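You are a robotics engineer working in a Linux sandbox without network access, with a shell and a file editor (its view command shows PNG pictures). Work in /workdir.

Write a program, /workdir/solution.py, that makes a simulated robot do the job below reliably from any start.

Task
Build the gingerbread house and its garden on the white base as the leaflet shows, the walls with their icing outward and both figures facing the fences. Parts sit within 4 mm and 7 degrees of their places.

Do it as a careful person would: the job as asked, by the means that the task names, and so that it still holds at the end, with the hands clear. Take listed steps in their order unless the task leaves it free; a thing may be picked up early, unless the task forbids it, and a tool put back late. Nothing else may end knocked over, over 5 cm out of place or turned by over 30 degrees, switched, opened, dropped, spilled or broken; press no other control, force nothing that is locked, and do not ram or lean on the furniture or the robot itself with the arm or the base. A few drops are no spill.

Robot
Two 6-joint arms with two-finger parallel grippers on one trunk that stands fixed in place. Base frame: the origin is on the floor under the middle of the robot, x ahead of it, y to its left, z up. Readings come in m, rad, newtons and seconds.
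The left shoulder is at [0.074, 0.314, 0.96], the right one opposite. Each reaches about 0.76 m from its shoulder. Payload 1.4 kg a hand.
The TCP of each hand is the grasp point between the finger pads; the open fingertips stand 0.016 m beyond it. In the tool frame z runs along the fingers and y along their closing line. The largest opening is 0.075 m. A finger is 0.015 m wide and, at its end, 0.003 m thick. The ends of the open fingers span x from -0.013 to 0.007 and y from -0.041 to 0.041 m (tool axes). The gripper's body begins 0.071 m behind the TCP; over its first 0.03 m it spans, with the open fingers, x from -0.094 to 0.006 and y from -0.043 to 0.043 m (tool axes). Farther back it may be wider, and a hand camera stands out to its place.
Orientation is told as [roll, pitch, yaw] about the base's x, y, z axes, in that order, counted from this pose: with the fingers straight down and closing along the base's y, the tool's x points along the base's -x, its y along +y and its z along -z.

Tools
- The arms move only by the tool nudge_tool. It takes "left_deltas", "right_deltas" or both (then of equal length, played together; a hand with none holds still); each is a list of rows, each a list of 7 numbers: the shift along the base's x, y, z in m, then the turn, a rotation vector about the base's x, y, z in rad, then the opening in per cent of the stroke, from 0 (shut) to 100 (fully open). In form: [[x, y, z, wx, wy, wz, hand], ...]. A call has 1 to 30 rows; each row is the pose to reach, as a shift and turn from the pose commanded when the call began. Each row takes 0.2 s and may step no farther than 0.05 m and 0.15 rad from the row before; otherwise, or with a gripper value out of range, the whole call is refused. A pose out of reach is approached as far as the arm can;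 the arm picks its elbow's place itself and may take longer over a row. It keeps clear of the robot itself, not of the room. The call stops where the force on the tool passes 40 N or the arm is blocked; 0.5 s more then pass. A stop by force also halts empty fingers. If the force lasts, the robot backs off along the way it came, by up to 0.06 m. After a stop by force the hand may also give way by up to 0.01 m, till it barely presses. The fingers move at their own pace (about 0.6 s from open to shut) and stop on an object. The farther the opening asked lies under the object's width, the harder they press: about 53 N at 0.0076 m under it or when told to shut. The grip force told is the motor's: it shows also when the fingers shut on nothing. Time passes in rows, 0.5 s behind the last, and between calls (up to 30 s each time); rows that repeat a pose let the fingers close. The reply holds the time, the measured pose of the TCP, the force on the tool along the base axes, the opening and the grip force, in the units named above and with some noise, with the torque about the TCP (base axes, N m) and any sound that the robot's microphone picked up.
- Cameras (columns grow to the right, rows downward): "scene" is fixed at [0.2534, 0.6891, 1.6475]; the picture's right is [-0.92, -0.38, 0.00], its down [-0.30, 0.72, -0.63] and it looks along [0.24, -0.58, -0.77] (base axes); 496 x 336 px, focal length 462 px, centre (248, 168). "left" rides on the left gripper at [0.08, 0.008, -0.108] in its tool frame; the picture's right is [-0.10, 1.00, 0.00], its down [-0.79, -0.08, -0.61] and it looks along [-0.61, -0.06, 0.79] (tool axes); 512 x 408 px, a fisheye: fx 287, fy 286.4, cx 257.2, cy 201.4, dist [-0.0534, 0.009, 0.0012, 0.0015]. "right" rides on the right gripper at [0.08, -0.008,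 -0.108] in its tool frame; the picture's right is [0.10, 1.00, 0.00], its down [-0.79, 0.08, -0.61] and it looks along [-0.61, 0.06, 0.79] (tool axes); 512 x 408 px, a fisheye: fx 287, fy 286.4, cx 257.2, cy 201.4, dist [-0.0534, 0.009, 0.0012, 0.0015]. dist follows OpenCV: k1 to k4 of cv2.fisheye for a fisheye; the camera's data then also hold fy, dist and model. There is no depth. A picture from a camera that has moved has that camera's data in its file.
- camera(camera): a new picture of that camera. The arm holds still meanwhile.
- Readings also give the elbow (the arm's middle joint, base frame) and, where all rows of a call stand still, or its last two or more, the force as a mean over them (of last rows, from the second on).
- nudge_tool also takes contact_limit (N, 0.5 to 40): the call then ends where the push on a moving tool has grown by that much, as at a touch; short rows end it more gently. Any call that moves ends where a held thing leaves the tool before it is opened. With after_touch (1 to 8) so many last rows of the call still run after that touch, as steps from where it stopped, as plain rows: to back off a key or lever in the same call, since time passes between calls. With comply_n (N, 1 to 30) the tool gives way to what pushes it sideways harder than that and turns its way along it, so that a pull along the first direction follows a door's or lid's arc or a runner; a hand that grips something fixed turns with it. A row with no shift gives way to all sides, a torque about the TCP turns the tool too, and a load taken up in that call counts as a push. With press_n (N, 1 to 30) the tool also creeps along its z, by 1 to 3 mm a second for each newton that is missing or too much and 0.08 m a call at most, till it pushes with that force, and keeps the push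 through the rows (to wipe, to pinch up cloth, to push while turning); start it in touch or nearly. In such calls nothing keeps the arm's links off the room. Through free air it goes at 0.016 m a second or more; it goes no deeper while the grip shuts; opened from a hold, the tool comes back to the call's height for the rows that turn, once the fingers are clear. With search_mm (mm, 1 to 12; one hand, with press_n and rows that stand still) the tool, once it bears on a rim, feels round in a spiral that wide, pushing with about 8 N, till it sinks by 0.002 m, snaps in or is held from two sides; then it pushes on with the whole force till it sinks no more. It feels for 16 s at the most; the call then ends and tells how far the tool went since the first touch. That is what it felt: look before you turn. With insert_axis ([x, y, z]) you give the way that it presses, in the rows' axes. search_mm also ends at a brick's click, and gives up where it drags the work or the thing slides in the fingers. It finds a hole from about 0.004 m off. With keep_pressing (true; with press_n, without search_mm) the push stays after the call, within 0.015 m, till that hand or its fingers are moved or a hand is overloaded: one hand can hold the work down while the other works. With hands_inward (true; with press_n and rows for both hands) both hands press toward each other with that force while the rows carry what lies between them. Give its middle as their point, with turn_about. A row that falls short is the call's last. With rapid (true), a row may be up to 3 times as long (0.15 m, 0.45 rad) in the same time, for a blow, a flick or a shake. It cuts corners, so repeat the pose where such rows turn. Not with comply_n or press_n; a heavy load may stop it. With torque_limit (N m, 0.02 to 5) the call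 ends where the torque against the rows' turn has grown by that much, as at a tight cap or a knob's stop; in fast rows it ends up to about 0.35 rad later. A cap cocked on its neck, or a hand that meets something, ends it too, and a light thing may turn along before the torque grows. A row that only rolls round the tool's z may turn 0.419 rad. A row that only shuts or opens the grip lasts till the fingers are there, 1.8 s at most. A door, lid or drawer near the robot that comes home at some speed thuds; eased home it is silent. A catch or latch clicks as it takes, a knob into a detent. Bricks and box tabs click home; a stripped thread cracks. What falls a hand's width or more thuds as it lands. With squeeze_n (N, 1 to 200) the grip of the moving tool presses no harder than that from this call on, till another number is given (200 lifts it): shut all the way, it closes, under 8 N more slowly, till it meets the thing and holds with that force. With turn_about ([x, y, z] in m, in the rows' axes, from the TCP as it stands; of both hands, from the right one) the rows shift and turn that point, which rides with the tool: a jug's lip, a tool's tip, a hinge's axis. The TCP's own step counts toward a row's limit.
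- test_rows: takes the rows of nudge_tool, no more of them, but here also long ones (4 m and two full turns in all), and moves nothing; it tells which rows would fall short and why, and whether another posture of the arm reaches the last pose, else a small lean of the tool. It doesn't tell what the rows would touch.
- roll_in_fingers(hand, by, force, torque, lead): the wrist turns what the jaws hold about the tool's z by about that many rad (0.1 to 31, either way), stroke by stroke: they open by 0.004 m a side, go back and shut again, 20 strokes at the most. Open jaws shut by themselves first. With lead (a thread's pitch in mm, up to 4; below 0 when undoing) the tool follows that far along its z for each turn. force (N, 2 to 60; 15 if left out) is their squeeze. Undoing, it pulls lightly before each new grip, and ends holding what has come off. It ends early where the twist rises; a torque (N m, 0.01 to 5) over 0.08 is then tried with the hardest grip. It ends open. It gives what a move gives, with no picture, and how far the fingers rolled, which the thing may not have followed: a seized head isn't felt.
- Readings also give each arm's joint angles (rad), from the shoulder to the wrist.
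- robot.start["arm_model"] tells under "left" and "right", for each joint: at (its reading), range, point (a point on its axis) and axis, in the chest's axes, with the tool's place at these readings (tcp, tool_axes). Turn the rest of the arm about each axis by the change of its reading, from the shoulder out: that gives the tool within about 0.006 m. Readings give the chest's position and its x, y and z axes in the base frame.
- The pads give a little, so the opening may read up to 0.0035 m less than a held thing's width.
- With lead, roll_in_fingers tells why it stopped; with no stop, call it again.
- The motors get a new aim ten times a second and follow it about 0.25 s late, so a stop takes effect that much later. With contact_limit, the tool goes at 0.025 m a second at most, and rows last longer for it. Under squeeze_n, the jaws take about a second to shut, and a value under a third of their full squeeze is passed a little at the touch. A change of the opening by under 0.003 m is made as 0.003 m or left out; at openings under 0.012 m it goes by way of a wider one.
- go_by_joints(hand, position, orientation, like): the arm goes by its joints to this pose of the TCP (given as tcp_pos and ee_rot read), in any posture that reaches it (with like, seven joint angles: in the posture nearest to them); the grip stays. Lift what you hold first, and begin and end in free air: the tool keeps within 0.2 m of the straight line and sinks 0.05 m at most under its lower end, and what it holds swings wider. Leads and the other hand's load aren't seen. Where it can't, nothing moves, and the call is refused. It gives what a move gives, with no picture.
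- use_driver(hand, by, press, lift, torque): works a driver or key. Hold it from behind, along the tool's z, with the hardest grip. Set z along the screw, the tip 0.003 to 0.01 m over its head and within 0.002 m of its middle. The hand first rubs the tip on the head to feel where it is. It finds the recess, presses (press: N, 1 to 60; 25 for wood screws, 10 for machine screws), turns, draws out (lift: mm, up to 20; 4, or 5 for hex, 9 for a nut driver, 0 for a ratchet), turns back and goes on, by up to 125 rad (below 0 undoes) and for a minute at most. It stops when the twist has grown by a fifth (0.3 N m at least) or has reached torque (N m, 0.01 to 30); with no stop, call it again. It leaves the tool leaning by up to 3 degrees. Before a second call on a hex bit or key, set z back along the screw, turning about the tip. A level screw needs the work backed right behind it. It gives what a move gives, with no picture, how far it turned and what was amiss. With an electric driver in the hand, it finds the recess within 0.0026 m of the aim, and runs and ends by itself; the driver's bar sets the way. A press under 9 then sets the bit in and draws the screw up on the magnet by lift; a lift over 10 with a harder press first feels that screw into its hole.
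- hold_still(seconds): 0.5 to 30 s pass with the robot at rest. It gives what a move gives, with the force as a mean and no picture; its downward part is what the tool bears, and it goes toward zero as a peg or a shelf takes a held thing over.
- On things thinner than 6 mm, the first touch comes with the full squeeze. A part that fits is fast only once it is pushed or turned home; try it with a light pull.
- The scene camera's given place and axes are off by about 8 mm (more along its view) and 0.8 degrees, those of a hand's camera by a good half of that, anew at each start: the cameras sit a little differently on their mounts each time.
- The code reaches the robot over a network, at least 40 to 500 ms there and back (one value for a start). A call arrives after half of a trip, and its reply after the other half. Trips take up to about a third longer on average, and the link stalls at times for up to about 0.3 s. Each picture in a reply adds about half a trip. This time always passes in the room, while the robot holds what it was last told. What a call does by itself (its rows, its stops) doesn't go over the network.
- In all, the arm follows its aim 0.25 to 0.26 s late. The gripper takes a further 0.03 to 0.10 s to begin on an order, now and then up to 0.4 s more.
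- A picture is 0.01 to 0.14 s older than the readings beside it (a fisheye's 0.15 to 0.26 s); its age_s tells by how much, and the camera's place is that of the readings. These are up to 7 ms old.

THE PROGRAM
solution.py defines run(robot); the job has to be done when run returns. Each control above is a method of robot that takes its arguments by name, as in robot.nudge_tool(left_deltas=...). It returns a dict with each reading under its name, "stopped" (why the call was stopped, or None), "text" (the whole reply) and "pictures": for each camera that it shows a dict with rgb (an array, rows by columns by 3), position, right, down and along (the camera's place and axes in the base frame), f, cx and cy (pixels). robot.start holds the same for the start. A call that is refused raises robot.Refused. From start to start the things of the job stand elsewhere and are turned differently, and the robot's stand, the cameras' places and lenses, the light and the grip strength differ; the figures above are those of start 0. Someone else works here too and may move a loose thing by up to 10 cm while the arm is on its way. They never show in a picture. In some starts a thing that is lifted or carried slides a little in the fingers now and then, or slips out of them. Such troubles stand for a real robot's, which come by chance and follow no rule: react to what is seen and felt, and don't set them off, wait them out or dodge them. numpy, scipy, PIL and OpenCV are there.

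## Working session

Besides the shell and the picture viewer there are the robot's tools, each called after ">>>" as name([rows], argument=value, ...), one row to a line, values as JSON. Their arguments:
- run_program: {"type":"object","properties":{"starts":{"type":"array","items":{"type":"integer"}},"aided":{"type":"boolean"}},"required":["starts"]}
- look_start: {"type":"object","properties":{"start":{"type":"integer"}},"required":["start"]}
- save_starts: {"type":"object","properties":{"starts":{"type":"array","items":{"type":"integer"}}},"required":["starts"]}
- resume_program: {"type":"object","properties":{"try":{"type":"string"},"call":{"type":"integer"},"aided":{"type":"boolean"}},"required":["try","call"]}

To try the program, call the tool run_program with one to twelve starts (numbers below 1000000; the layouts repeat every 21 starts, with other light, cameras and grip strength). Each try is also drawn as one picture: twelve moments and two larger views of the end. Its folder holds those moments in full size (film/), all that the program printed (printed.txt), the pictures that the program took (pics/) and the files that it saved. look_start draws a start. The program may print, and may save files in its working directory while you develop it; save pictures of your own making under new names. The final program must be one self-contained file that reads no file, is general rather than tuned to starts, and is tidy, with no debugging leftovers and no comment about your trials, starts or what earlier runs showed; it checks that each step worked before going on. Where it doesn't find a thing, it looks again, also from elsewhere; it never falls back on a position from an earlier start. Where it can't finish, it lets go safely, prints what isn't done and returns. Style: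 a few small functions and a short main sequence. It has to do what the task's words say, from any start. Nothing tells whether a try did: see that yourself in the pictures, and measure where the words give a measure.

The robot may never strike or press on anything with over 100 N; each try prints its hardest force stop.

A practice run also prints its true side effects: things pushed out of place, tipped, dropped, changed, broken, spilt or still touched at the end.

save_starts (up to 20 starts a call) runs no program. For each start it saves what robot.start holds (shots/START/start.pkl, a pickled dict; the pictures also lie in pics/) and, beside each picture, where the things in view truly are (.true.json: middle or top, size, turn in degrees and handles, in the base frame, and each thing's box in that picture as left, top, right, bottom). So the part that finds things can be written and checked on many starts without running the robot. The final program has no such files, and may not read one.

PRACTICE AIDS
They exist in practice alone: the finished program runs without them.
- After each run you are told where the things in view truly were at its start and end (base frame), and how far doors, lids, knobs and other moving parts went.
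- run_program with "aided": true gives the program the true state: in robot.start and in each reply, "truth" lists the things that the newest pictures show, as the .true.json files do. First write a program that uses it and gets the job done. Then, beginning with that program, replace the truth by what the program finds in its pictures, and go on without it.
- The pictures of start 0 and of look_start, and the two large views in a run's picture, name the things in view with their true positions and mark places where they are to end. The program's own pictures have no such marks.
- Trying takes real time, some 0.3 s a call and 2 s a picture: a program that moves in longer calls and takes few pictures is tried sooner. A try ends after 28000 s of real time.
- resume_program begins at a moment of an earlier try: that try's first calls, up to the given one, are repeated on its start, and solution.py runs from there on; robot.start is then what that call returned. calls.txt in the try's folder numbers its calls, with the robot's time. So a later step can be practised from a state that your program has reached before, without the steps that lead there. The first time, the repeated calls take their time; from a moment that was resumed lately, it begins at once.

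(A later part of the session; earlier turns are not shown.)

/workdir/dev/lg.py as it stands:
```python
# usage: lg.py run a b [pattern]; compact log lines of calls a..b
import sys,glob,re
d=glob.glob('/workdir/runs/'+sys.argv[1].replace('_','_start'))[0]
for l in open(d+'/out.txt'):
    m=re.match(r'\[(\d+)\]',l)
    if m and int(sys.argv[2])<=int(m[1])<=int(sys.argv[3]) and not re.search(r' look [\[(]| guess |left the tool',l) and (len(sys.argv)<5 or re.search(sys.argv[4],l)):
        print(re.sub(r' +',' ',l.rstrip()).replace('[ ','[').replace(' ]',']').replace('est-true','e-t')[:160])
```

>>> run_program(starts=[294,306,295,300,301,302,305,308,310,313,303,307], aided=true)

```text
start 294: the program ran to its end; ended at 1952 s after 708 calls; force stops 0; side effects: none; picture: runs/044_start294/film.png
truly, at the start (base frame, m): gingerbread gable middle [0.685, 0.295, 0.807], turned -90.0 degrees; gingerbread wall middle [0.575, 0.295, 0.784], turned -90.0 degrees; gingerbread roof panel middle [0.555, -0.172, 0.764], turned 96.0 degrees; gingerbread figure middle [0.46, 0.337, 0.787], turned -90.0 degrees; wafer fence middle [0.43, 0.105, 0.772], turned -90.0 degrees; gingerbread gable middle [0.63, 0.295, 0.807], turned -90.0 degrees; gingerbread wall middle [0.52, 0.295, 0.784], turned -90.0 degrees; gingerbread roof panel middle [0.72, -0.196, 0.764], turned -44.0 degrees; gingerbread figure middle [0.46, 0.253, 0.787], turned -90.0 degrees; wafer fence middle [0.43, -0.005, 0.772], turned -90.0 degrees; chocolate chimney middle [0.469, 0.076, 0.772], turned 18.0 degrees; forked tree half middle [0.43, -0.115, 0.792], turned -90.0 degrees; pointed tree half middle [0.43, -0.218, 0.799], turned -90.0 degrees; peppermint stick middle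 [0.5, -0.235, 0.787], turned -90.0 degrees; pastry board middle [0.57, 0.05, 0.754], turned -90.0 degrees; grooved house base middle [0.61, 0.05, 0.763], turned -90.0 degrees
truly, at the end (base frame, m): gingerbread gable middle [0.553, 0.051, 0.815], turned -89.0 degrees; gingerbread roof panel middle [0.602, 0.09, 0.854], turned -89.0 degrees; gingerbread figure middle [0.565, 0.164, 0.795], turned -88.0 degrees; wafer fence middle [0.48, -0.004, 0.78], turned -88.0 degrees; gingerbread gable middle [0.653, 0.053, 0.815], turned 91.0 degrees; gingerbread wall middle [0.604, 0.008, 0.792], turned 2.0 degrees; gingerbread roof panel middle [0.603, 0.014, 0.854], turned -89.0 degrees; gingerbread figure middle [0.527, -0.064, 0.795], turned -88.0 degrees; wafer fence middle [0.477, 0.1, 0.78], turned -88.0 degrees; chocolate chimney middle [0.603, 0.052, 0.888], turned 91.0 degrees; forked tree half middle [0.611, -0.061, 0.8], turned -88.0 degrees; pointed tree half middle [0.611, -0.061, 0.807], turned -178.0 degrees; peppermint stick middle [0.48, 0.169, 0.795], turned -92.0 degrees
The house and its garden are built.

start 306: the program ran to its end; ended at 2100 s after 751 calls; force stops 0; side effects: none; picture: runs/044_start306/film.png
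truly, at the start (base frame, m): gingerbread gable middle [0.635, 0.195, 0.807], turned -90.0 degrees; gingerbread wall middle [0.525, 0.195, 0.784], turned -90.0 degrees; gingerbread roof panel middle [0.537, -0.298, 0.764], turned 0.0 degrees; gingerbread figure middle [0.41, 0.237, 0.787], turned -90.0 degrees; wafer fence middle [0.38, 0.005, 0.772], turned -90.0 degrees; gingerbread gable middle [0.58, 0.195, 0.807], turned -90.0 degrees; gingerbread wall middle [0.47, 0.195, 0.784], turned -90.0 degrees; gingerbread roof panel middle [0.695, -0.353, 0.764], turned -94.0 degrees; gingerbread figure middle [0.41, 0.153, 0.787], turned -90.0 degrees; wafer fence middle [0.38, -0.105, 0.772], turned -90.0 degrees; chocolate chimney middle [0.734, -0.185, 0.753], turned -97.0 degrees; forked tree half middle [0.38, -0.215, 0.792], turned -90.0 degrees; pointed tree half middle [0.38, -0.318, 0.799], turned -90.0 degrees; peppermint stick middle [0.45, -0.335, 0.787], turned -90.0 degrees; pastry board middle [0.52, -0.05, 0.754], turned -90.0 degrees; grooved house base middle [0.56, -0.05, 0.763], turned -90.0 degrees
truly, at the end (base frame, m): gingerbread gable middle [0.503, -0.048, 0.815], turned -91.0 degrees; gingerbread wall middle [0.554, -0.006, 0.792], turned 179.0 degrees; gingerbread roof panel middle [0.551, -0.087, 0.854], turned 88.0 degrees; gingerbread figure middle [0.521, 0.064, 0.795], turned -91.0 degrees; wafer fence middle [0.429, 0.005, 0.78], turned -91.0 degrees; gingerbread gable middle [0.603, -0.051, 0.815], turned 88.0 degrees; gingerbread wall middle [0.552, -0.094, 0.792], turned -2.0 degrees; gingerbread roof panel middle [0.553, -0.012, 0.854], turned -92.0 degrees; gingerbread figure middle [0.47, -0.162, 0.795], turned -91.0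 degrees; wafer fence middle [0.427, -0.098, 0.78], turned -92.0 degrees; chocolate chimney middle [0.556, -0.05, 0.888], turned -92.0 degrees; forked tree half middle [0.555, -0.164, 0.8], turned -91.0 degrees; pointed tree half middle [0.555, -0.164, 0.807], turned -2.0 degrees; peppermint stick middle [0.436, 0.073, 0.795], turned -92.0 degrees
truly, parts that move: linen top drawer slides from 0 (shut) to 230 (open) mm: -0 at the start, -0 to -0 on the way, -0 at the end
The house and its garden are built.

start 295: the program ran to its end; ended at 1977 s after 612 calls; force stops 0; side effects: none; picture: runs/044_start295/film.png
truly, at the start (base frame, m): gingerbread gable middle [0.585, 0.145, 0.807], turned -90.0 degrees; gingerbread wall middle [0.475, 0.145, 0.784], turned -90.0 degrees; gingerbread roof panel middle [0.487, -0.348, 0.764], turned 0.0 degrees; gingerbread figure middle [0.36, 0.187, 0.787], turned -90.0 degrees; wafer fence middle [0.33, -0.045, 0.772], turned -90.0 degrees; gingerbread gable middle [0.53, 0.145, 0.807], turned -90.0 degrees; gingerbread wall middle [0.42, 0.145, 0.784], turned -90.0 degrees; gingerbread roof panel middle [0.621, -0.34, 0.764], turned 116.0 degrees; gingerbread figure middle [0.36, 0.103, 0.787], turned -90.0 degrees; wafer fence middle [0.33, -0.155, 0.772], turned -90.0 degrees; chocolate chimney middle [0.295, -0.412, 0.772], turned -88.0 degrees; forked tree half middle [0.33, -0.265, 0.792], turned -90.0 degrees; pointed tree half middle [0.33, -0.368, 0.799], turned -90.0 degrees; peppermint stick middle [0.4, -0.385, 0.787], turned -90.0 degrees; pastry board middle [0.47, -0.1, 0.754], turned -90.0 degrees; grooved house base middle [0.51, -0.1, 0.763], turned -90.0 degrees
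truly, at the end (base frame, m): gingerbread gable middle [0.495, -0.1, 0.815], turned -90.0 degrees; gingerbread wall middle [0.544, -0.056, 0.792], turned 180.0 degrees; gingerbread roof panel middle [0.544, -0.138, 0.854], turned -90.0 degrees; gingerbread figure middle [0.51, 0.012, 0.795], turned -90.0 degrees; wafer fence middle [0.42, -0.048, 0.78], turned -90.0 degrees; gingerbread gable middle [0.595, -0.1, 0.815], turned 90.0 degrees; gingerbread wall middle [0.545, -0.145, 0.792], turned 0.0 degrees; gingerbread roof panel middle [0.545, -0.063, 0.854], turned 90.0 degrees; gingerbread figure middle [0.465, -0.214, 0.795], turned -90.0 degrees; wafer fence middle [0.42, -0.152, 0.78], turned -90.0 degrees; chocolate chimney middle [0.545, -0.1, 0.888], turned -90.0 degrees; forked tree half middle [0.55, -0.214, 0.8], turned -90.0 degrees; pointed tree half middle [0.55, -0.214, 0.807], turned 0.0 degrees; peppermint stick middle [0.425, 0.02, 0.795], turned -89.0 degrees
The house and its garden are built.

start 300: the program ran to its end; ended at 1503 s after 566 calls; force stops 0; side effects: none; picture: runs/044_start300/film.png
truly, at the start (base frame, m): gingerbread gable middle [0.535, 0.195, 0.807], turned -90.0 degrees; gingerbread wall middle [0.425, 0.195, 0.784], turned -90.0 degrees; gingerbread roof panel middle [0.437, -0.298, 0.764], turned 0.0 degrees; gingerbread figure middle [0.31, 0.237, 0.787], turned -90.0 degrees; wafer fence middle [0.28, 0.005, 0.772], turned -90.0 degrees; gingerbread gable middle [0.48, 0.195, 0.807], turned -90.0 degrees; gingerbread wall middle [0.37, 0.195, 0.784], turned -90.0 degrees; gingerbread roof panel middle [0.613, -0.324, 0.761], turned -176.0 degrees; gingerbread figure middle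 [0.31, 0.153, 0.787], turned -90.0 degrees; wafer fence middle [0.28, -0.105, 0.772], turned -90.0 degrees; chocolate chimney middle [0.531, -0.337, 0.772], turned 118.0 degrees; forked tree half middle [0.28, -0.215, 0.792], turned -90.0 degrees; pointed tree half middle [0.28, -0.318, 0.799], turned -90.0 degrees; peppermint stick middle [0.35, -0.335, 0.787], turned -90.0 degrees; pastry board middle [0.42, -0.05, 0.754], turned -90.0 degrees; grooved house base middle [0.46, -0.05, 0.763], turned -90.0 degrees
truly, at the end (base frame, m): gingerbread gable middle [0.445, -0.051, 0.815], turned -90.0 degrees; gingerbread wall middle [0.495, -0.095, 0.792], turned 0.0 degrees; gingerbread roof panel middle [0.493, -0.013, 0.854], turned 90.0 degrees; gingerbread figure middle [0.46, 0.062, 0.795], turned -90.0 degrees; wafer fence middle [0.37, 0.002, 0.78], turned -90.0 degrees; gingerbread gable middle [0.544, -0.051, 0.815], turned 90.0 degrees; gingerbread wall middle [0.496, -0.006, 0.792], turned 180.0 degrees; gingerbread roof panel middle [0.497, -0.088, 0.854], turned 90.0 degrees; gingerbread figure middle [0.415, -0.165, 0.795], turned -90.0 degrees; wafer fence middle [0.37, -0.102, 0.78], turned -90.0 degrees; chocolate chimney middle [0.495, -0.05, 0.888], turned -90.0 degrees; forked tree half middle [0.5, -0.164, 0.8], turned -90.0 degrees; pointed tree half middle [0.5, -0.164, 0.807], turned 180.0 degrees; peppermint stick middle [0.375, 0.07, 0.795], turned -90.0 degrees
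The house and its garden are built.

start 301: the program ran to its end; ended at 1719 s after 622 calls; force stops 1, the hardest at 40 N; side effects: none; picture: runs/044_start301/film.png
truly, at the start (base frame, m): gingerbread gable middle [0.535, 0.195, 0.807], turned -90.0 degrees; gingerbread wall middle [0.425, 0.195, 0.784], turned -90.0 degrees; gingerbread roof panel middle [0.43, -0.329, 0.764], turned 172.0 degrees; gingerbread figure middle [0.31, 0.237, 0.787], turned -90.0 degrees; wafer fence middle [0.28, 0.005, 0.772], turned -90.0 degrees; gingerbread gable middle [0.48, 0.195, 0.807], turned -90.0 degrees; gingerbread wall middle [0.37, 0.195, 0.784], turned -90.0 degrees; gingerbread roof panel middle [0.547, -0.298, 0.764], turned 0.0 degrees; gingerbread figure middle [0.31, 0.153, 0.787], turned -90.0 degrees; wafer fence middle [0.28, -0.105, 0.772], turned -90.0 degrees; chocolate chimney middle [0.337, -0.379, 0.772], turned -158.0 degrees; forked tree half middle [0.28, -0.215, 0.792], turned -90.0 degrees; pointed tree half middle [0.28, -0.318, 0.799], turned -90.0 degrees; peppermint stick middle [0.35, -0.335, 0.787], turned -90.0 degrees; pastry board middle [0.42, -0.05, 0.754], turned -90.0 degrees; grooved house base middle [0.46, -0.05, 0.763], turned -90.0 degrees
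truly, at the end (base frame, m): gingerbread gable middle [0.545, -0.05, 0.815], turned 90.0 degrees; gingerbread wall middle [0.495, -0.095, 0.792], turned 0.0 degrees; gingerbread roof panel middle [0.493, -0.012, 0.854], turned 90.0 degrees; gingerbread figure middle [0.46, 0.062, 0.795], turned -90.0 degrees; wafer fence middle [0.37, 0.002, 0.78], turned -90.0 degrees; gingerbread gable middle [0.446, -0.05, 0.815], turned -90.0 degrees; gingerbread roof panel middle [0.495, -0.088, 0.854], turned 90.0 degrees; gingerbread figure middle [0.415, -0.164, 0.795], turned -91.0 degrees; wafer fence middle [0.37, -0.102, 0.78], turned -90.0 degrees; chocolate chimney middle [0.496, -0.05, 0.888], turned -90.0 degrees; forked tree half middle [0.5, -0.165, 0.8], turned -90.0 degrees; pointed tree half middle [0.5, -0.164, 0.807], turned 180.0 degrees; peppermint stick middle [0.375, 0.07, 0.795], turned -90.0 degrees
The house and its garden are built.

start 302: the program ran to its end; ended at 1931 s after 621 calls; force stops 0; side effects: none; picture: runs/044_start302/film.png
truly, at the start (base frame, m): gingerbread gable middle [0.635, 0.245, 0.807], turned -90.0 degrees; gingerbread wall middle [0.525, 0.245, 0.784], turned -90.0 degrees; gingerbread roof panel middle [0.537, -0.248, 0.764], turned 0.0 degrees; gingerbread figure middle [0.41, 0.287, 0.787], turned -90.0 degrees; wafer fence middle [0.38, 0.055, 0.772], turned -90.0 degrees; gingerbread gable middle [0.58, 0.245, 0.807], turned -90.0 degrees; gingerbread wall middle [0.47, 0.245, 0.784], turned -90.0 degrees; gingerbread roof panel middle [0.681, -0.204, 0.764], turned -90.0 degrees; gingerbread figure middle [0.41, 0.203, 0.787], turned -90.0 degrees; wafer fence middle [0.38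, -0.055, 0.772], turned -90.0 degrees; chocolate chimney middle [0.461, -0.322, 0.772], turned -165.0 degrees; forked tree half middle [0.38, -0.165, 0.792], turned -90.0 degrees; pointed tree half middle [0.38, -0.268, 0.799], turned -90.0 degrees; peppermint stick middle [0.45, -0.285, 0.787], turned -90.0 degrees; pastry board middle [0.52, 0.0, 0.754], turned -90.0 degrees; grooved house base middle [0.56, 0.0, 0.763], turned -90.0 degrees
truly, at the end (base frame, m): gingerbread gable middle [0.501, 0.002, 0.815], turned -92.0 degrees; gingerbread wall middle [0.552, -0.044, 0.792], turned -2.0 degrees; gingerbread roof panel middle [0.556, 0.038, 0.854], turned 88.0 degrees; gingerbread figure middle [0.522, 0.114, 0.795], turned -92.0 degrees; wafer fence middle [0.43, 0.056, 0.78], turned -92.0 degrees; gingerbread gable middle [0.603, -0.001, 0.815], turned 88.0 degrees; gingerbread roof panel middle [0.552, -0.037, 0.854], turned -92.0 degrees; gingerbread figure middle [0.47, -0.111, 0.795], turned -92.0 degrees; wafer fence middle [0.426, -0.048, 0.78], turned -92.0 degrees; chocolate chimney middle [0.553, 0.001, 0.888], turned -92.0 degrees; forked tree half middle [0.555, -0.114, 0.8], turned -92.0 degrees; pointed tree half middle [0.555, -0.114, 0.807], turned 178.0 degrees; peppermint stick middle [0.438, 0.123, 0.795], turned -93.0 degrees
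The house and its garden are built.

start 305: the program ran to its end; ended at 1288 s after 473 calls; force stops 0; side effects: none; picture: runs/044_start305/film.png
truly, at the start (base frame, m): gingerbread gable middle [0.535, 0.245, 0.807], turned -90.0 degrees; gingerbread wall middle [0.425, 0.245, 0.784], turned -90.0 degrees; gingerbread roof panel middle [0.437, -0.248, 0.764], turned 0.0 degrees; gingerbread figure middle [0.31, 0.287, 0.787], turned -90.0 degrees; wafer fence middle [0.28, 0.055, 0.772], turned -90.0 degrees; gingerbread gable middle [0.48, 0.245, 0.807], turned -90.0 degrees; gingerbread wall middle [0.37, 0.245, 0.784], turned -90.0 degrees; gingerbread roof panel middle [0.567, -0.23, 0.764], turned -71.0 degrees; gingerbread figure middle [0.31, 0.203, 0.787], turned -90.0 degrees; wafer fence middle [0.28, -0.055, 0.772], turned -90.0 degrees; chocolate chimney middle [0.344, -0.194, 0.772], turned 81.0 degrees; forked tree half middle [0.28, -0.165, 0.792], turned -90.0 degrees; pointed tree half middle [0.28, -0.268, 0.799], turned -90.0 degrees; peppermint stick middle [0.35, -0.285, 0.787], turned -90.0 degrees; grooved house base middle [0.46, 0.0, 0.763], turned -90.0 degrees; pastry board middle [0.42, 0.0, 0.754], turned -90.0 degrees
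truly, at the end (base frame, m): gingerbread gable middle [0.445, 0.0, 0.815], turned -90.0 degrees; gingerbread wall middle [0.495, -0.045, 0.792], turned 0.0 degrees; gingerbread roof panel middle [0.495, -0.038, 0.854], turned -90.0 degrees; gingerbread figure middle [0.46, 0.112, 0.795], turned -90.0 degrees; wafer fence middle [0.37, 0.052, 0.78], turned -90.0 degrees; gingerbread gable middle [0.545, 0.0, 0.815], turned 90.0 degrees; gingerbread roof panel middle [0.495, 0.037, 0.854], turned -90.0 degrees; gingerbread figure middle [0.415, -0.114, 0.795], turned -90.0 degrees; wafer fence middle [0.37, -0.052, 0.78], turned -90.0 degrees; chocolate chimney middle [0.496, 0.0, 0.888], turned 90.0 degrees; forked tree half middle [0.5, -0.115, 0.8], turned -90.0 degrees; pointed tree half middle [0.5, -0.114, 0.807], turned 0.0 degrees; peppermint stick middle [0.375, 0.12, 0.795], turned -90.0 degrees
The house and its garden are built.

start 308: the program ran to its end; ended at 1746 s after 609 calls; force stops 0; side effects: none; picture: runs/044_start308/film.png
truly, at the start (base frame, m): gingerbread gable middle [0.585, 0.245, 0.807], turned -90.0 degrees; gingerbread wall middle [0.475, 0.245, 0.784], turned -90.0 degrees; gingerbread roof panel middle [0.487, -0.248, 0.764], turned 0.0 degrees; gingerbread figure middle [0.36, 0.287, 0.787], turned -90.0 degrees; wafer fence middle [0.33, 0.055, 0.772], turned -90.0 degrees; gingerbread gable middle [0.53, 0.245, 0.807], turned -90.0 degrees; gingerbread wall middle [0.42, 0.245, 0.784], turned -90.0 degrees; gingerbread roof panel middle [0.615, -0.237, 0.764], turned 2.0 degrees; gingerbread figure middle [0.36, 0.203, 0.787], turned -90.0 degrees; wafer fence middle [0.33, -0.055,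 0.772], turned -90.0 degrees; chocolate chimney middle [0.367, -0.185, 0.772], turned -74.0 degrees; forked tree half middle [0.33, -0.165, 0.792], turned -90.0 degrees; pointed tree half middle [0.33, -0.268, 0.799], turned -90.0 degrees; peppermint stick middle [0.4, -0.285, 0.787], turned -90.0 degrees; pastry board middle [0.47, 0.0, 0.754], turned -90.0 degrees; grooved house base middle [0.51, 0.0, 0.763], turned -90.0 degrees
truly, at the end (base frame, m): gingerbread gable middle [0.495, 0.0, 0.815], turned -90.0 degrees; gingerbread wall middle [0.545, -0.045, 0.792], turned 0.0 degrees; gingerbread roof panel middle [0.546, 0.038, 0.854], turned -90.0 degrees; gingerbread figure middle [0.51, 0.112, 0.795], turned -90.0 degrees; wafer fence middle [0.42, 0.052, 0.78], turned -90.0 degrees; gingerbread gable middle [0.597, 0.0, 0.815], turned 90.0 degrees; gingerbread roof panel middle [0.545, -0.037, 0.854], turned -90.0 degrees; gingerbread figure middle [0.465, -0.114, 0.795], turned -90.0 degrees; wafer fence middle [0.42, -0.052, 0.78], turned -90.0 degrees; chocolate chimney middle [0.547, 0.001, 0.888], turned -90.0 degrees; forked tree half middle [0.55, -0.114, 0.8], turned -90.0 degrees; pointed tree half middle [0.55, -0.114, 0.807], turned 180.0 degrees; peppermint stick middle [0.425, 0.12, 0.795], turned -90.0 degrees
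The house and its garden are built.

start 310: the program ran to its end; ended at 2010 s after 698 calls; force stops 0; side effects: none; picture: runs/044_start310/film.png
truly, at the start (base frame, m): gingerbread gable middle [0.685, 0.245, 0.807], turned -90.0 degrees; gingerbread wall middle [0.575, 0.245, 0.784], turned -90.0 degrees; gingerbread roof panel middle [0.587, -0.248, 0.764], turned 0.0 degrees; gingerbread figure middle [0.46, 0.287, 0.787], turned -90.0 degrees; wafer fence middle [0.43, 0.055, 0.772], turned -90.0 degrees; gingerbread gable middle [0.63, 0.245, 0.807], turned -90.0 degrees; gingerbread wall middle [0.52, 0.245, 0.784], turned -90.0 degrees; gingerbread roof panel middle [0.757, -0.237, 0.763], turned -9.0 degrees; gingerbread figure middle [0.46, 0.203, 0.787], turned -90.0 degrees; wafer fence middle [0.43, -0.055, 0.772], turned -90.0 degrees; chocolate chimney middle [0.483, -0.199, 0.772], turned 79.0 degrees; forked tree half middle [0.43, -0.165, 0.792], turned -90.0 degrees; pointed tree half middle [0.43, -0.268, 0.799], turned -90.0 degrees; peppermint stick middle [0.5, -0.285, 0.787], turned -90.0 degrees
truly, at the end (base frame, m): gingerbread gable middle [0.554, 0.002, 0.815], turned -88.0 degrees; gingerbread wall middle [0.603, 0.048, 0.792], turned -178.0 degrees; gingerbread roof panel middle [0.601, 0.041, 0.854], turned 92.0 degrees; gingerbread figure middle [0.565, 0.114, 0.795], turned -88.0 degrees; wafer fence middle [0.481, -0.052, 0.78], turned -88.0 degrees; gingerbread gable middle [0.654, 0.005, 0.815], turned 92.0 degrees; gingerbread wall middle [0.605, -0.041, 0.792], turned 2.0 degrees; gingerbread roof panel middle [0.606, -0.034, 0.854], turned -88.0 degrees; gingerbread figure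 middle [0.528, -0.112, 0.795], turned -88.0 degrees; wafer fence middle [0.477, 0.052, 0.78], turned 92.0 degrees; chocolate chimney middle [0.604, 0.004, 0.888], turned -88.0 degrees; forked tree half middle [0.612, -0.11, 0.8], turned 92.0 degrees; pointed tree half middle [0.613, -0.11, 0.807], turned -178.0 degrees; peppermint stick middle [0.48, 0.12, 0.795], turned -89.0 degrees
The house and its garden are built.

start 313: the program ran to its end; ended at 2036 s after 698 calls; force stops 0; side effects: none; picture: runs/044_start313/film.png
truly, at the start (base frame, m): gingerbread gable middle [0.585, 0.145, 0.807], turned -90.0 degrees; gingerbread wall middle [0.475, 0.145, 0.784], turned -90.0 degrees; gingerbread roof panel middle [0.487, -0.348, 0.764], turned 0.0 degrees; gingerbread figure middle [0.36, 0.187, 0.787], turned -90.0 degrees; wafer fence middle [0.33, -0.045, 0.772], turned -90.0 degrees; gingerbread gable middle [0.53, 0.145, 0.807], turned -90.0 degrees; gingerbread wall middle [0.42, 0.145, 0.784], turned -90.0 degrees; gingerbread roof panel middle [0.597, -0.348, 0.764], turned 0.0 degrees; gingerbread figure middle [0.36, 0.103, 0.787], turned -90.0 degrees; wafer fence middle [0.33, -0.155, 0.772], turned -90.0 degrees; chocolate chimney middle [0.369, -0.425, 0.772], turned -156.0 degrees; forked tree half middle [0.33, -0.265, 0.792], turned -90.0 degrees; pointed tree half middle [0.33, -0.368, 0.799], turned -90.0 degrees; peppermint stick middle [0.4, -0.385, 0.787], turned -90.0 degrees; pastry board middle [0.47, -0.1, 0.754], turned -90.0 degrees; grooved house base middle [0.51, -0.1, 0.763], turned -90.0 degrees
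truly, at the end (base frame, m): gingerbread gable middle [0.495, -0.101, 0.815], turned -90.0 degrees; gingerbread wall middle [0.545, -0.055, 0.792], turned -180.0 degrees; gingerbread roof panel middle [0.545, -0.063, 0.854], turned 90.0 degrees; gingerbread figure middle [0.51, 0.011, 0.795], turned -90.0 degrees; wafer fence middle [0.42, -0.049, 0.78], turned -90.0 degrees; gingerbread gable middle [0.595, -0.1, 0.815], turned 90.0 degrees; gingerbread wall middle [0.545, -0.144, 0.792], turned 0.0 degrees; gingerbread roof panel middle [0.546, -0.138, 0.854], turned -90.0 degrees; gingerbread figure middle [0.465, -0.214, 0.795], turned -90.0 degrees; wafer fence middle [0.42, -0.152, 0.78], turned -89.0 degrees; chocolate chimney middle [0.547, -0.1, 0.888], turned -90.0 degrees; forked tree half middle [0.55, -0.214, 0.8], turned -90.0 degrees; pointed tree half middle [0.55, -0.214, 0.807], turned -1.0 degrees; peppermint stick middle [0.425, 0.02, 0.795], turned -90.0 degrees
The house and its garden are built.

start 303: the program ran to its end; ended at 1544 s after 593 calls; force stops 0; side effects: none; picture: runs/044_start303/film.png
truly, at the start (base frame, m): gingerbread gable middle [0.685, 0.145, 0.807], turned -90.0 degrees; gingerbread wall middle [0.575, 0.145, 0.784], turned -90.0 degrees; gingerbread roof panel middle [0.587, -0.348, 0.764], turned 0.0 degrees; gingerbread figure middle [0.46, 0.187, 0.787], turned -90.0 degrees; wafer fence middle [0.43, -0.045, 0.772], turned -90.0 degrees; gingerbread gable middle [0.63, 0.145, 0.807], turned -90.0 degrees; gingerbread wall middle [0.52, 0.145, 0.784], turned -90.0 degrees; gingerbread roof panel middle [0.703, -0.354, 0.764], turned 151.0 degrees; gingerbread figure middle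 [0.46, 0.103, 0.787], turned -90.0 degrees; wafer fence middle [0.43, -0.155, 0.772], turned -90.0 degrees; chocolate chimney middle [0.518, -0.346, 0.772], turned -15.0 degrees; forked tree half middle [0.43, -0.265, 0.792], turned -90.0 degrees; pointed tree half middle [0.43, -0.368, 0.799], turned -90.0 degrees; peppermint stick middle [0.5, -0.385, 0.787], turned -90.0 degrees; pastry board middle [0.57, -0.1, 0.754], turned -90.0 degrees; grooved house base middle [0.61, -0.1, 0.763], turned -90.0 degrees
truly, at the end (base frame, m): gingerbread gable middle [0.55, -0.099, 0.815], turned -92.0 degrees; gingerbread wall middle [0.52, 0.145, 0.784], turned -90.0 degrees; gingerbread roof panel middle [0.587, -0.348, 0.764], turned 0.0 degrees; gingerbread figure middle [0.46, 0.187, 0.787], turned -90.0 degrees; wafer fence middle [0.43, -0.045, 0.772], turned -90.0 degrees; gingerbread gable middle [0.652, -0.101, 0.815], turned 89.0 degrees; gingerbread wall middle [0.602, -0.144, 0.792], turned -2.0 degrees; gingerbread roof panel middle [0.703, -0.354, 0.764], turned 151.0 degrees; gingerbread figure middle [0.46, 0.103, 0.787], turned -90.0 degrees; wafer fence middle [0.43, -0.155, 0.772], turned -90.0 degrees; chocolate chimney middle [0.518, -0.346, 0.772], turned -15.0 degrees; forked tree half middle [0.43, -0.265, 0.792], turned -90.0 degrees; pointed tree half middle [0.43, -0.368, 0.799], turned -90.0 degrees; peppermint stick middle [0.5, -0.385, 0.787], turned -90.0 degrees; pastry board middle [0.57, -0.1, 0.754], turned -90.0 degrees; grooved house base middle [0.568, -0.099, 0.763], turned -92.0 degrees
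Stopped, as the wall could not be brought to its place.
Not in place: wall, figure, figure, fence, fence, forked tree, pointed tree, stick, roof, roof, chimney

start 307: the program ran to its end; ended at 1199 s after 361 calls; force stops 0; side effects: none; picture: runs/044_start307/film.png
truly, at the start (base frame, m): gingerbread gable middle [0.685, 0.295, 0.807], turned -90.0 degrees; gingerbread wall middle [0.575, 0.295, 0.784], turned -90.0 degrees; gingerbread roof panel middle [0.587, -0.198, 0.764], turned 0.0 degrees; gingerbread figure middle [0.46, 0.337, 0.787], turned -90.0 degrees; wafer fence middle [0.43, 0.105, 0.772], turned -90.0 degrees; gingerbread gable middle [0.63, 0.295, 0.807], turned -90.0 degrees; gingerbread wall middle [0.52, 0.295, 0.784], turned -90.0 degrees; gingerbread roof panel middle [0.732, -0.195, 0.764], turned 61.0 degrees; gingerbread figure middle [0.46, 0.253, 0.787], turned -90.0 degrees; wafer fence middle [0.43, -0.005, 0.772], turned -90.0 degrees; chocolate chimney middle [0.498, -0.158, 0.772], turned -90.0 degrees; forked tree half middle [0.43, -0.115, 0.792], turned -90.0 degrees; pointed tree half middle [0.43, -0.218, 0.799], turned -90.0 degrees; peppermint stick middle [0.5, -0.235, 0.787], turned -90.0 degrees
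truly, at the end (base frame, m): gingerbread gable middle [0.55, 0.049, 0.815], turned -89.0 degrees; gingerbread wall middle [0.547, 0.295, 0.767], turned -90.0 degrees; gingerbread roof panel middle [0.587, -0.198, 0.764], turned 0.0 degrees; gingerbread figure middle [0.46, 0.337, 0.787], turned -90.0 degrees; wafer fence middle [0.43, 0.105, 0.772], turned -90.0 degrees; gingerbread gable middle [0.655, 0.052, 0.815], turned 91.0 degrees; gingerbread wall middle [0.603, 0.006, 0.792], turned 1.0 degrees; gingerbread roof panel middle [0.732, -0.195, 0.764], turned 61.0 degrees; gingerbread figure middle [0.46, 0.253, 0.787], turned -90.0 degrees; wafer fence middle [0.43, -0.005, 0.772], turned -90.0 degrees; chocolate chimney middle [0.498, -0.158, 0.772], turned -90.0 degrees; forked tree half middle [0.43, -0.115, 0.792], turned -90.0 degrees; pointed tree half middle [0.43, -0.218, 0.799], turned -90.0 degrees; peppermint stick middle [0.5, -0.235, 0.787], turned -90.0 degrees
Stopped, as no arm can bring the wall to its place.
Not in place: wall, figure, figure, fence, fence, forked tree, pointed tree, stick, roof, roof, chimney
```

```bash
cd /workdir; python3 dev/sum.py 044 2>&1 | cut -c1-210 | sed 's/ | est-true.*//' | head -70
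```

```text
== 044_start294 layout 0 legs 18 hovers 33  end real 3626 cpu 473 clock 1952
    gable [160] hovers 4
    gable [171] pinch 37.8 > 7.4 mm 7.4 N 1.0 s 
    forked tree [494] hovers 4
    audit [708] SCORE gab 1.1/1 gab 0.7/1 wal 0.7/0 wal 0.6/0 roo 0.6/1 roo 1.3/1 chi 0.2/1 for 1.1/0 poi 1.1/0 fig 0.5/0 fig 1.4/0 sti 1.5/0 fen 0.8/0 fen 0.3/0 base moved 42.0
== 044_start295 layout 1 legs 16 hovers 23  end real 3506 cpu 449 clock 1976
    audit [601] placed 0.33 off 0.32 [ 0.1 -0.6 -0.5] [ 0.5 -0.3 0. ]
    audit [606] placed 0.22 off 0.05 [ 0. 0.1 -0.9] [-0.2 0.3 0.1]
    audit [612] SCORE gab 0.5/0 gab 0.5/0 wal 1.1/0 wal 0.5/0 roo 1.2/0 roo 1.1/0 chi 0.0/0 for 0.0/0 poi 0.2/0 fig 0.0/0 fig 0.0/0 sti 0.0/0 fen 0.2/0 fen 0.2/0 base moved 0.0
== 044_start300 layout 6 legs 15 hovers 24  end real 2930 cpu 356 clock 1502
    gable [146] hovers 4
    fence [549] placed 0.29 off 0.29 [ 0.6 0.6 -1.4] [0.1 1.6 0.2]
    audit [566] SCORE gab 1.1/0 gab 1.1/0 wal 1.1/0 wal 0.5/0 roo 2.4/0 roo 2.0/0 chi 0.0/0 for 0.0/0 poi 0.2/0 fig 1.0/0 fig 0.0/0 sti 0.0/0 fen 0.2/0 fen 0.2/0 base moved 0.0
== 044_start301 layout 7 legs 19 hovers 21  end real 3433 cpu 506 clock 1719
    wall [200] STOPPED stopped in row 1 (left hand): the force on the tool passed its limit at 40 N (the readings are from after the s
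    wall [201] MISHAP the left arm was stopped: stopped in row 1 (left hand): the force on the tool passed its limit at 40 N (the read
    wall [237] MISHAP the left arm has no free way
    audit [622] SCORE gab 0.5/0 gab 0.5/0 wal 0.5/0 wal 0.5/0 roo 2.0/0 roo 0.4/0 chi 1.0/0 for 1.0/0 poi 0.2/0 fig 0.0/1 fig 0.0/0 sti 0.0/0 fen 0.2/0 fen 0.2/0 base moved 0.0
== 044_start302 layout 8 legs 17 hovers 26  end real 3465 cpu 423 clock 1930
    roof [311] hovers 4
    forked tree [362] MISHAP the forked tree has shifted in the fingers
    audit [621] SCORE gab 1.1/0 gab 2.6/3 wal 0.5/0 wal 0.9/0 roo 1.7/0 roo 1.5/0 chi 1.2/0 for 1.1/0 poi 1.1/0 fig 1.0/0 fig 1.1/0 sti 1.2/0 fen 0.3/0 fen 0.4/0 base moved 42.0
== 044_start303 layout 9 legs 21 hovers 28  end real 3054 cpu 376 clock 1544
    gable [180] MISHAP the gable does not go into its place
    gable [180] hovers 4
    gable [186] MISHAP the gable has shifted in the fingers
    gable [252] hovers 4
    wall [406] MISHAP the right arm has no free way
    wall [406] MISHAP the right arm has no free way
    wall [406] MISHAP the right arm has no free way
    wall [441] MISHAP the right arm has no free way
    wall [475] hovers 5
    wall [487] MISHAP the right arm has no free way
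    wall [508] placed 0.48 off 0.89 [ 0.2 -2.2 -4.1] [-0.9 -6.1 0.9]
    wall [514] placed 0.78 off 1.81 [ 0.8 -1.2 0.5] [ -0.1 -12.7 0. ]
    wall [528] MISHAP the right arm has no free way
    wall [528] NOT DONE the wall could not be brought to its place
    wall [554] placed 0.70 off 0.75 [-1.8 -0.2 1.1] [ 0.7 5.2 -0.1]
    wall [593] SCORE gab 1.0/1 gab 3.5/4 wal MISSING wal 0.9/0 roo MISSING roo MISSING chi MISSING for MISSING poi MISSING fig MISSING fig MISSING sti MISSING fen MISSING fen MISSING base moved 42.0
== 044_start305 layout 11 legs 14 hovers 16  end real 2577 cpu 331 clock 1288
    audit [473] SCORE gab 0.5/0 gab 0.5/0 wal 1.1/0 wal 0.5/0 roo 1.2/0 roo 0.4/0 chi 1.0/0 for 1.0/0 poi 0.2/0 fig 0.0/0 fig 0.0/0 sti 0.0/0 fen 0.2/0 fen 0.2/0 base moved 0.0
== 044_start306 layout 12 legs 19 hovers 28  end real 3883 cpu 576 clock 2100
    gable [161] hovers 4
    roof [356] MISHAP the roof is lost
    chimney [430] placed 0.69 off 1.94 [-0.2 -1.4 7.8] [-3.6 0.9 0.3]
    chimney [435] placed 0.60 off 2.91 [ 0.2 -0.8 11.7] [-4.5 -1.4 -0.1]
    chimney [504] placed 0.60 off 0.75 [-2.8 0.9 0.1] [-0.4 -0.2 -0.8]
    audit [749] placed 0.77 off 0.96 [-3.8 0.1 0.1] [-0.8 -0.1 0.4]
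    audit [751] SCORE gab 1.1/0 gab 0.7/1 wal 0.6/1 wal 0.9/0 roo 1.3/0 roo 1.6/0 chi 3.0/0 for 1.1/1 poi 1.1/0 fig 1.1/1 fig 1.4/1 sti 1.5/0 fen 1.4/1 fen 0.8/0 base moved 42.0
== 044_start307 layout 13 legs 10 hovers 12  end real 2238 cpu 257 clock 1198
    wall [167] MISHAP the left arm has no free way
    wall [167] MISHAP the left arm has no free way
    wall [248] MISHAP the wall does not go into its place
    wall [309] MISHAP the wall does not go into its place
    wall [313] MISHAP the wall is lost
    wall [359] NOT DONE no arm can bring the wall to its place
    wall [361] SCORE gab 2.6/4 gab 3.6/4 wal 16.1/1 wal 0.8/0 roo MISSING roo MISSING chi MISSING for MISSING poi MISSING fig MISSING fig MISSING sti MISSING fen MISSING fen MISSING base moved 42.0
== 044_start308 layout 14 legs 17 hovers 28  end real 3325 cpu 460 clock 1746
    wall [175] MISHAP the wall has shifted in the fingers
    wall [184] MISHAP the wall is lost
    roof [271] placed 0.91 off 1.35 [-2.1 5.1 -1.2] [ 0.6 -0.1 -0.2]
    roof [277] placed 0.87 off 1.35 [-1.3 5.3 -1.1] [ 0.2 -0. -0.1]
    chimney [376] hovers 4
    audit [609] SCORE gab 2.5/3 gab 0.5/0 wal 0.5/0 wal 0.5/0 roo 1.1/0 roo 1.2/0 chi 2.2/0 for 0.0/0 poi 0.2/0 fig 0.0/0 fig 0.0/0 sti 0.0/0 fen 0.2/0 fen 0.2/0 base moved 0.0
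== 044_start310 layout 16 legs 19 hovers 24  end real 3678 cpu 453 clock 2009
    gable [114] pinch 38.0 > 7.2 mm 7.4 N 1.2 s 
    roof [265] rake 52 22.0 0 [-1. -0.1 0. ] [ 1.8 15.3 4.9 2.3 16.7 -15.3] [ 1. 0.1 59.4]
    fence [586] MISHAP the fence has shifted in the fingers
    audit [691] placed 0.26 off 0.21 [ 0.6 -0.5 0.4] [-0.1 -0.3 -0.1]
    audit [698] SCORE gab 1.1/0 gab 0.7/0 wal 0.9/0 wal 0.9/0 roo 2.2/0 roo 0.8/0 chi 0.2/0 for 1.1/0 poi 0.5/0 fig 0.5/0 fig 0.9/0 sti 0.1/0 fen 0.4/0 fen 0.3/0 base moved 41.1
```

```bash
cd /workdir; python3 dev/lg.py 044_303 200 600 'MISHAP|tilt *[0-9]+ cam|stance|hold|rest|placed' | cut -c1-135 | head -64
```

```text
[201] hold 0.56 3.6 N [0. 15.8 3.4] [11.1 0.2 0.4] | e-t [6.9 -0.1 -0.2] yaw 0.9 tilt 0/0
[206] placed 0.69 off 0.27 [-0.4 -0.6 -1.2] [0.3 -0.2 -0.6] | e-t [6.6 -0.3 -1.2] yaw 0.4 tilt 0/0
[206] gable [0. 0. 80.] r c6.6 tilt 50 camdn lean 0/12 open 27/34 to [84. 0.]
[213] rest 0.69 [-0.2 -1.3 -1.3] [-0.1 -0.1 -0.5] | e-t [7.6 -0.4 -1.3] yaw 0.4 tilt 0/0
[226] hold 0.75 0.73 4.5 N [0. 0.2 2.5] [-0.1 0.2 0.4] | e-t [10.7 0.5 -0.3] yaw 1.0 tilt 12/12
[226] stance 2.4 > 3.0 lean 12
[230] hold 0.76 3.6 N [-0.4 0.1 2.] [-0.2 0.4 0.3] | e-t [11.3 0.7 -0.1] yaw 0.9 tilt 12/12
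[230] stance 3.0 > 3.3 lean 12
[233] hold 0.70 3.5 N [-0.4 -0.4 1.9] [-0.2 0.4 0.2] | e-t [11.1 0.6 -0.3] yaw 1.1 tilt 12/11
[233] stance 3.3 > 3.5 lean 12
[236] hold 0.63 4.1 N [-0.5 0.9 1.2] [0.5 0.5 0.3] | e-t [11.4 0.3 0.1] yaw 1.2 tilt 12/11
[236] stance 3.5 > 3.3 lean 12
[239] hold 0.71 3.4 N [-0.4 -1.4 3.1] [-1.2 0.5 0.3] | e-t [8.8 0.4 -2.9] yaw 1.1 tilt 12/12
[244] hold 0.60 4.0 N [-1.8 0.4 2.1] [0.2 1.4 0.2] | e-t [11.2 0.3 -0.6] yaw 1.0 tilt 13/12
[252] placed 0.68 off 0.26 [-1.3 0.2 -0.6] [-0. 1.4 0.4] | e-t [11.2 0.7 -0.6] yaw 1.5 tilt 1/0
[252] gable [0. 0. 94.] l c10.8 tilt 59 camdn lean -21/-3 open 29/25 to [-14. 0.]
[258] rest 0.74 [1. -0.5 0.2] [0.1 -0.2 -0.2] | e-t [7.3 0.5 0.2] yaw 0.4 tilt 0/0
[273] hold 0.83 0.86 2.4 N [1.7 -11. -11.1] [-5.3 -0.7 -0.4] | e-t [9.3 -0.9 0.1] yaw 0.8 tilt 6/6
[273] stance 0.4 > 0.7 lean -6
[277] hold 0.83 3.0 N [1.8 -11.1 -11.3] [-5.3 -0.9 -0.4] | e-t [9.2 -1.4 -0.4] yaw 0.7 tilt 6/6
[280] hold 0.86 3.4 N [3. -11.4 -11.3] [-5.2 -1.5 -0.5] | e-t [9. -1.4 -0.7] yaw -0.3 tilt 7/7
[288] placed 0.89 off 0.18 [0.7 -0.3 -0.6] [-0.1 -0.3 -0.1] | e-t [9.3 -1. -0.6] yaw 1.0 tilt 0/0
[288] wall [0. 0. 52.] l c10.4 tilt 9 camdn lean 0/0 open 27/27 to [-90. 245.]
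[294] rest 0.66 [-0.4 -0.4 -0.] [0.1 -0.5 0.1] | e-t [5.9 -1. -0.] yaw 0.7 tilt 1/0
[307] hold 0.56 0.64 3.9 N [-0.1 -1.2 -0.3] [-0.6 0.4 -0.3] | e-t [6.9 -0.4 -0.] yaw 0.4 tilt 0/1
[307] stance 0.0 > 0.0 lean 0.0
[311] hold 0.46 4.1 N [0.2 -1.3 -0.4] [-0.8 0.4 -0.5] | e-t [5.9 -0.3 -0.2] yaw 0.7 tilt 0/1
[311] stance 0.0 > 0.0 lean 0.0
[314] hold 0.70 3.8 N [0.5 -1.1 -0.1] [-0.6 0.4 -0.8] | e-t [5.8 -1. 0.5] yaw 0.6 tilt 0/1
[317] hold 0.51 0.64 3.6 N [0.2 -1. -0.4] [-0.5 0.4 -0.9] | e-t [6.1 -0.9 0.1] yaw 0.4 tilt 1/1
[322] placed 0.71 off 0.15 [0.1 0.3 -0.6] [-0. 1.1 -0.1] | e-t [6.6 -0.9 -0.6] yaw 0.5 tilt 1/0
[322] wall [0. -16. 52.] r c7.2 tilt 39 camdn lean 12/-3 open 28/25 to [35. -44.]
[328] rest 0.20 [0.6 0.6 -0.7] [-0.1 1.5 -0.3] | e-t [5.9 -1.2 -0.7] yaw 0.3 tilt 2/0
[343] hold 0.60 0.63 3.8 N [-0.1 -2.2 2.7] [-0.7 -0.1 -0.1] | e-t [10.7 0.5 -0.3] yaw 0.9 tilt 3/3
[343] stance 0.9 > 1.2 lean -6
[349] hold 0.35 0.45 4.1 N [-0.1 -2.4 2.7] [-0.6 -0. -0.1] | e-t [10.7 0.3 0.3] yaw 0.3 tilt 6/6
[352] hold 0.51 4.1 N [0.1 -2.9 2.1] [-0.9 0.1 -0.3] | e-t [10.6 1.3 -1.] yaw 0.1 tilt 6/6
[360] placed 0.76 off 0.07 [-0.2 0.1 -0.4] [0.2 0.4 -0.2] | e-t [9.4 0.7 -0.4] yaw 0.9 tilt 0/0
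[360] wall [0. 0. 52.] l c10.2 tilt 29 camup lean 0/0 open 27/27 to [-90. 245.]
[367] rest 0.46 [-0.1 -0.1 0.] [0. -0.8 0.1] | e-t [6.1 -0.1 0.] yaw 0.7 tilt 1/0
[376] hold 0.75 0.76 4.1 N [1. 0.3 1.1] [0.3 -0.9 -0.5] | e-t [6.1 -0.2 0.] yaw 0.1 tilt 1/0
[376] stance 0.0 > 0.0 lean 0.0
[382] hold 0.73 3.7 N [0.9 0.1 1.6] [0.1 -1. -0.6] | e-t [6.2 -0.6 0.2] yaw 0.5 tilt 0/1
[385] hold 0.70 3.2 N [1.1 -0.1 1.1] [0.1 -1.2 -0.7] | e-t [6.7 -0.7 -0.1] yaw 0.4 tilt 0/1
[390] placed 0.66 off 0.27 [-0.3 0.3 -0.4] [-0.4 -1.8 -0.1] | e-t [6.3 -1.1 -0.4] yaw 0.5 tilt 2/0
[390] wall [0. 16. 52.] r c6.9 tilt 39 camdn lean -12/-3 open 27/25 to [35. 44.]
[397] rest 0.32 [-1.4 -0.1 -0.7] [-0.2 -0.3 -0.4] | e-t [6.1 -1.7 -0.7] yaw 0.2 tilt 0/0
[406] MISHAP the right arm has no free way
[406] wall [0. 16. 51.] r c7.9 tilt 39 camdn lean -3/-3 open 26/26 to [35. 44.]
[406] MISHAP the right arm has no free way
[406] wall [0. 16. 51.] r c11.9 tilt 39 camdn lean -3/-3 open 26/26 to [35. 44.]
[406] MISHAP the right arm has no free way
[406] wall [0. 16. 51.] r c13.1 tilt 39 camdn lean -12/-12 open 28/28 to [-90. 245.]
[411] hold 0.66 0.71 4.2 N [0.3 3.4 2.8] [0.2 -0.1 0.] | e-t [6.3 -0.6 0.2] yaw 0.6 tilt 12/12
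[411] stance 2.6 > 2.4 lean -12
[415] hold 0.68 4.1 N [0.1 3.8 3.5] [0.5 0.1 -0.] | e-t [6. -0.9 0.5] yaw 0.6 tilt 12/12
[419] hold 0.61 3.8 N [0.7 4.2 3.9] [1.5 -0.2 -0.1] | e-t [6.8 -0.6 -0.2] yaw 0.4 tilt 12/12
[427] placed 0.56 off 0.31 [-0.6 0.9 0.9] [2. -0.1 -0.3] | e-t [5.9 0.2 0.9] yaw 0.3 tilt 2/0
[427] wall [0. 16. 52.] r c8.3 tilt 39 camdn lean -12/-3 open 27/25 to [35. 44.]
[433] rest 0.17 [-1.1 0.7 0.8] [2. 0.2 -0.4] | e-t [5.7 -0. 0.8] yaw 0.2 tilt 2/0
[441] MISHAP the right arm has no free way
[441] wall [0. 16. 49.] r c13.9 tilt 40 camdn lean -12/-12 open 28/28 to [-90. 245.]
[446] hold 0.84 0.80 3.8 N [-0.1 2.7 4.6] [2.5 0.3 0.1] | e-t [5.8 -0.3 0.1] yaw 0.9 tilt 11/11
[446] stance 2.6 > 3.3 lean -15
```

```bash
cd /workdir; python3 dev/lg.py 044_307 150 362 | cut -c1-135 | grep -v "stir\|cage\|lifted\|CHECK" | head -90
```

```text
[155] placed 0.76 off 0.12 [-0.5 0.3 -0.1] [-0.1 0.6 0.] | e-t [11.3 1.8 -0.1] yaw 3.1 tilt 1/0
[155] wall [0. -32. 52.] l c5.3 tilt 39 camdn lean 0/6 open 27/26 to [35. -44.]
[163] rest 0.71 [0.3 0. -0.3] [0.1 -0.6 -0.1] | e-t [-1.6 1. -0.3] yaw 2.7 tilt 1/0
[166] pinch 27.0 > 6.7 mm 3.5 N 1.2 s
[167] MISHAP the left arm has no free way
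[167] wall [0. -33. 51.] l c8.6 tilt 40 camdn lean 6/6 open 27/27 to [35. -44.]
[167] MISHAP the left arm has no free way
[167] wall [0. -33. 51.] l c8.2 tilt 40 camdn lean 0/0 open 26/26 to [-90. 245.]
[173] hold 0.57 0.58 3.7 N [0.5 -1.7 -0.] [-2.1 -0.1 -0.8] | e-t [-1. 1.4 -0.4] yaw 1.9 tilt 2/2
[173] stance 0.0 > 0.0 lean 0.0
[177] hold 0.76 3.4 N [0.6 -1.4 0.1] [-2.1 0. -0.7] | e-t [-1.5 1.1 -0.6] yaw 2.7 tilt 0/0
[177] hover [-1.1 -0. 14.4] [-0.2 0.3 -0.1]
[180] hold 0.71 4.1 N [0.9 -1.1 0.1] [-2.1 -0. -0.5] | e-t [-1.6 1.2 -0.5] yaw 2.9 tilt 0/0
[180] down [-1. 0.1 2.5] [-0.2 0. 0.1]
[181] home [-0.4 -0.6 1.5] [-0.2 0.1 -0.]
[185] placed 0.70 off 0.18 [0.3 -0.6 -0.3] [0.7 -0.8 0.1] | e-t [-1.7 2.1 -0.3] yaw 2.9 tilt 1/0
[185] wall [0. -16. 52.] l c5.1 tilt 39 camdn lean 0/0 open 27/27 to [35. -44.]
[192] rest 0.71 [-0.1 -0.5 -0.4] [0.6 -0.4 0.2] | e-t [-1.9 2.2 -0.4] yaw 3.0 tilt 1/0
[195] pinch 27.0 > 6.7 mm 4.2 N 1.2 s
[202] hold 0.75 0.78 3.3 N [0.5 0. -1.5] [-0.9 -0. -0.5] | e-t [13.5 4.2 0.4] yaw 2.2 tilt 0/1
[202] stance 1.3 > 2.1 lean 0.0
[208] hold 0.66 3.4 N [0.8 -0.1 -1.8] [-0.8 -0.1 -0.4] | e-t [13.8 4.6 0.1] yaw 2.4 tilt 0/1
[208] hover [1. 0.1 18.1] [0.2 0. 0.2]
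[211] hold 0.86 3.5 N [0.8 -1.4 -2.7] [-1.8 -0.2 -0.4] | e-t [14.2 4.4 -0.2] yaw 3.3 tilt 1/0
[211] down [1.2 -0.4 -0.2] [-0.7 -0.1 0.1]
[212] home [0.7 -1.1 -1.] [-0.7 -0. 0.1]
[216] placed 0.83 off 0.16 [0.7 0. -0.6] [-0.3 -0.2 -0.1] | e-t [14.2 4.9 -0.6] yaw 2.1 tilt 0/0
[216] wall [0. 16. 52.] l c4.7 tilt 29 camdn lean -3/0 open 26/27 to [35. 44.]
[222] rest 0.32 [-0. -0.3 -0.] [0. -0.1 0.2] | e-t [-1.7 3.4 -0.] yaw 3.0 tilt 0/0
[226] pinch 26.0 > 6.7 mm 3.8 N 1.2 s
[233] hold 0.48 0.50 4.1 N [-0.5 1. 2.9] [0.2 -0.2 -0.4] | e-t [10.2 4.8 1.4] yaw 2.7 tilt 0/1
[233] stance 0.9 > 0.9 lean 0.0
[239] hold 0.42 0.43 4.1 N [-0.5 0.4 3.8] [-0.4 -0.4 -0.5] | e-t [8.4 4.4 2.2] yaw 2.2 tilt 1/1
[239] hover [-2.1 -0.5 17.2] [-0.9 -0.1 0.1]
[239] stance 0.9 > 0.3 lean 0.0
[245] hold 0.35 0.38 3.8 N [-0.3 1.5 3.2] [1.9 -0.4 -0.3] | e-t [8.1 3.7 1.5] yaw 2.6 tilt 2/1
[245] hover [-1.6 1.3 18.5] [2.3 0.3 0.5]
[245] stance 0.3 > inf lean None
[248] MISHAP the wall does not go into its place
[248] wall [1. 16. 48.] l c7.5 tilt 28 camdn lean 0/0 open 26/26 to [-90. 245.]
[255] hold 0.74 3.7 N [-0.5 5.9 -0.8] [5.9 -0.3 -0.6] | e-t [-1.9 0.5 0.4] yaw 2.5 tilt 4/3
[255] stance 0.0 > 0.0 lean 0.0
[259] hold 0.65 3.6 N [-0.5 5.5 -0.5] [5.8 -0.4 -0.6] | e-t [-1.9 0.1 0.2] yaw 2.8 tilt 0/1
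[259] hover [0.8 1. 17.2] [-0.1 -0.2 -0.]
[266] hold 0.61 3.8 N [-0.6 6.9 0.3] [6.9 -0.4 -0.7] | e-t [-2.2 1.3 -0.1] yaw 2.4 tilt 2/1
[266] down [5. -1.5 11.9] [0.7 -1.4 -0.4]
[266] stance 0.0 > 0.0 lean 0.0
[270] hold 0.57 3.9 N [-0.6 6.4 1.] [6.7 -0.3 -0.7] | e-t [-2. 0.2 -0.2] yaw 2.8 tilt 0/1
[270] hover [-0.4 1.2 14.8] [-0. 0.2 -0.]
[273] hold 0.53 3.3 N [-0.9 5.5 1.] [6.5 -0.1 -0.8] | e-t [-2.7 -0.4 0.9] yaw 2.7 tilt 0/1
[273] down [-0.2 0.4 3.9] [-0.3 0.2 -0.1]
[274] home [-1.8 1.2 0.9] [-0.2 0.4 -0.]
[278] placed 0.57 off 0.24 [-0.5 0.7 -1.] [-0.4 -0.5 -0.] | e-t [-2.4 0.8 -1.] yaw 2.8 tilt 1/0
[278] wall [0. 16. 52.] l c4.5 tilt 29 camdn lean 0/0 open 27/27 to [35. 44.]
[284] rest 0.32 [-0.8 0.4 -1.] [-0.3 -0.4 -0.1] | e-t [-2.6 0.6 -1.] yaw 2.7 tilt 1/0
[287] pinch 27.0 > 6.7 mm 4.3 N 1.3 s
[294] hold 0.46 0.49 4.0 N [-0.9 -0.2 1.] [0.1 -0. -0.4] | e-t [10.5 4.4 1.5] yaw 2.9 tilt 0/1
[294] stance 0.9 > 1.2 lean 0.0
[300] hold 0.39 0.43 3.6 N [-1.1 -0.3 1.8] [0.5 -0.1 -0.5] | e-t [8.5 4. 1.7] yaw 2.3 tilt 0/0
[300] hover [-3.6 0.1 20.7] [0.2 -0.1 0.2]
[300] stance 1.2 > 1.6 lean 0.0
[306] hold 0.51 4.0 N [-1.2 1.2 1.5] [2.4 0.1 -0.3] | e-t [8.4 3.9 1.5] yaw 2.5 tilt 2/1
[306] hover [-1.8 1.1 17.5] [1.9 0.3 0.4]
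[306] stance 1.6 > inf lean None
[309] MISHAP the wall does not go into its place
[309] wall [1. 17. 50.] l c7.3 tilt 27 camdn lean 0/0 open 26/26 to [-90. 245.]
[313] MISHAP the wall is lost
[319] in slot 0.28 [-0.6 1. 0.4] [-0.2 4.8 -0.1] | e-t [8.4 3.2 -11.7] yaw 2.7 tilt 5/0
[359] NOT DONE no arm can bring the wall to its place
[361] SCORE gab 2.6/4 gab 3.6/4 wal 16.1/1 wal 0.8/0 roo MISSING roo MISSING chi MISSING for MISSING poi MISSING fig MISSING fig MISSIN
[361] END real 2239 cpu 257
```

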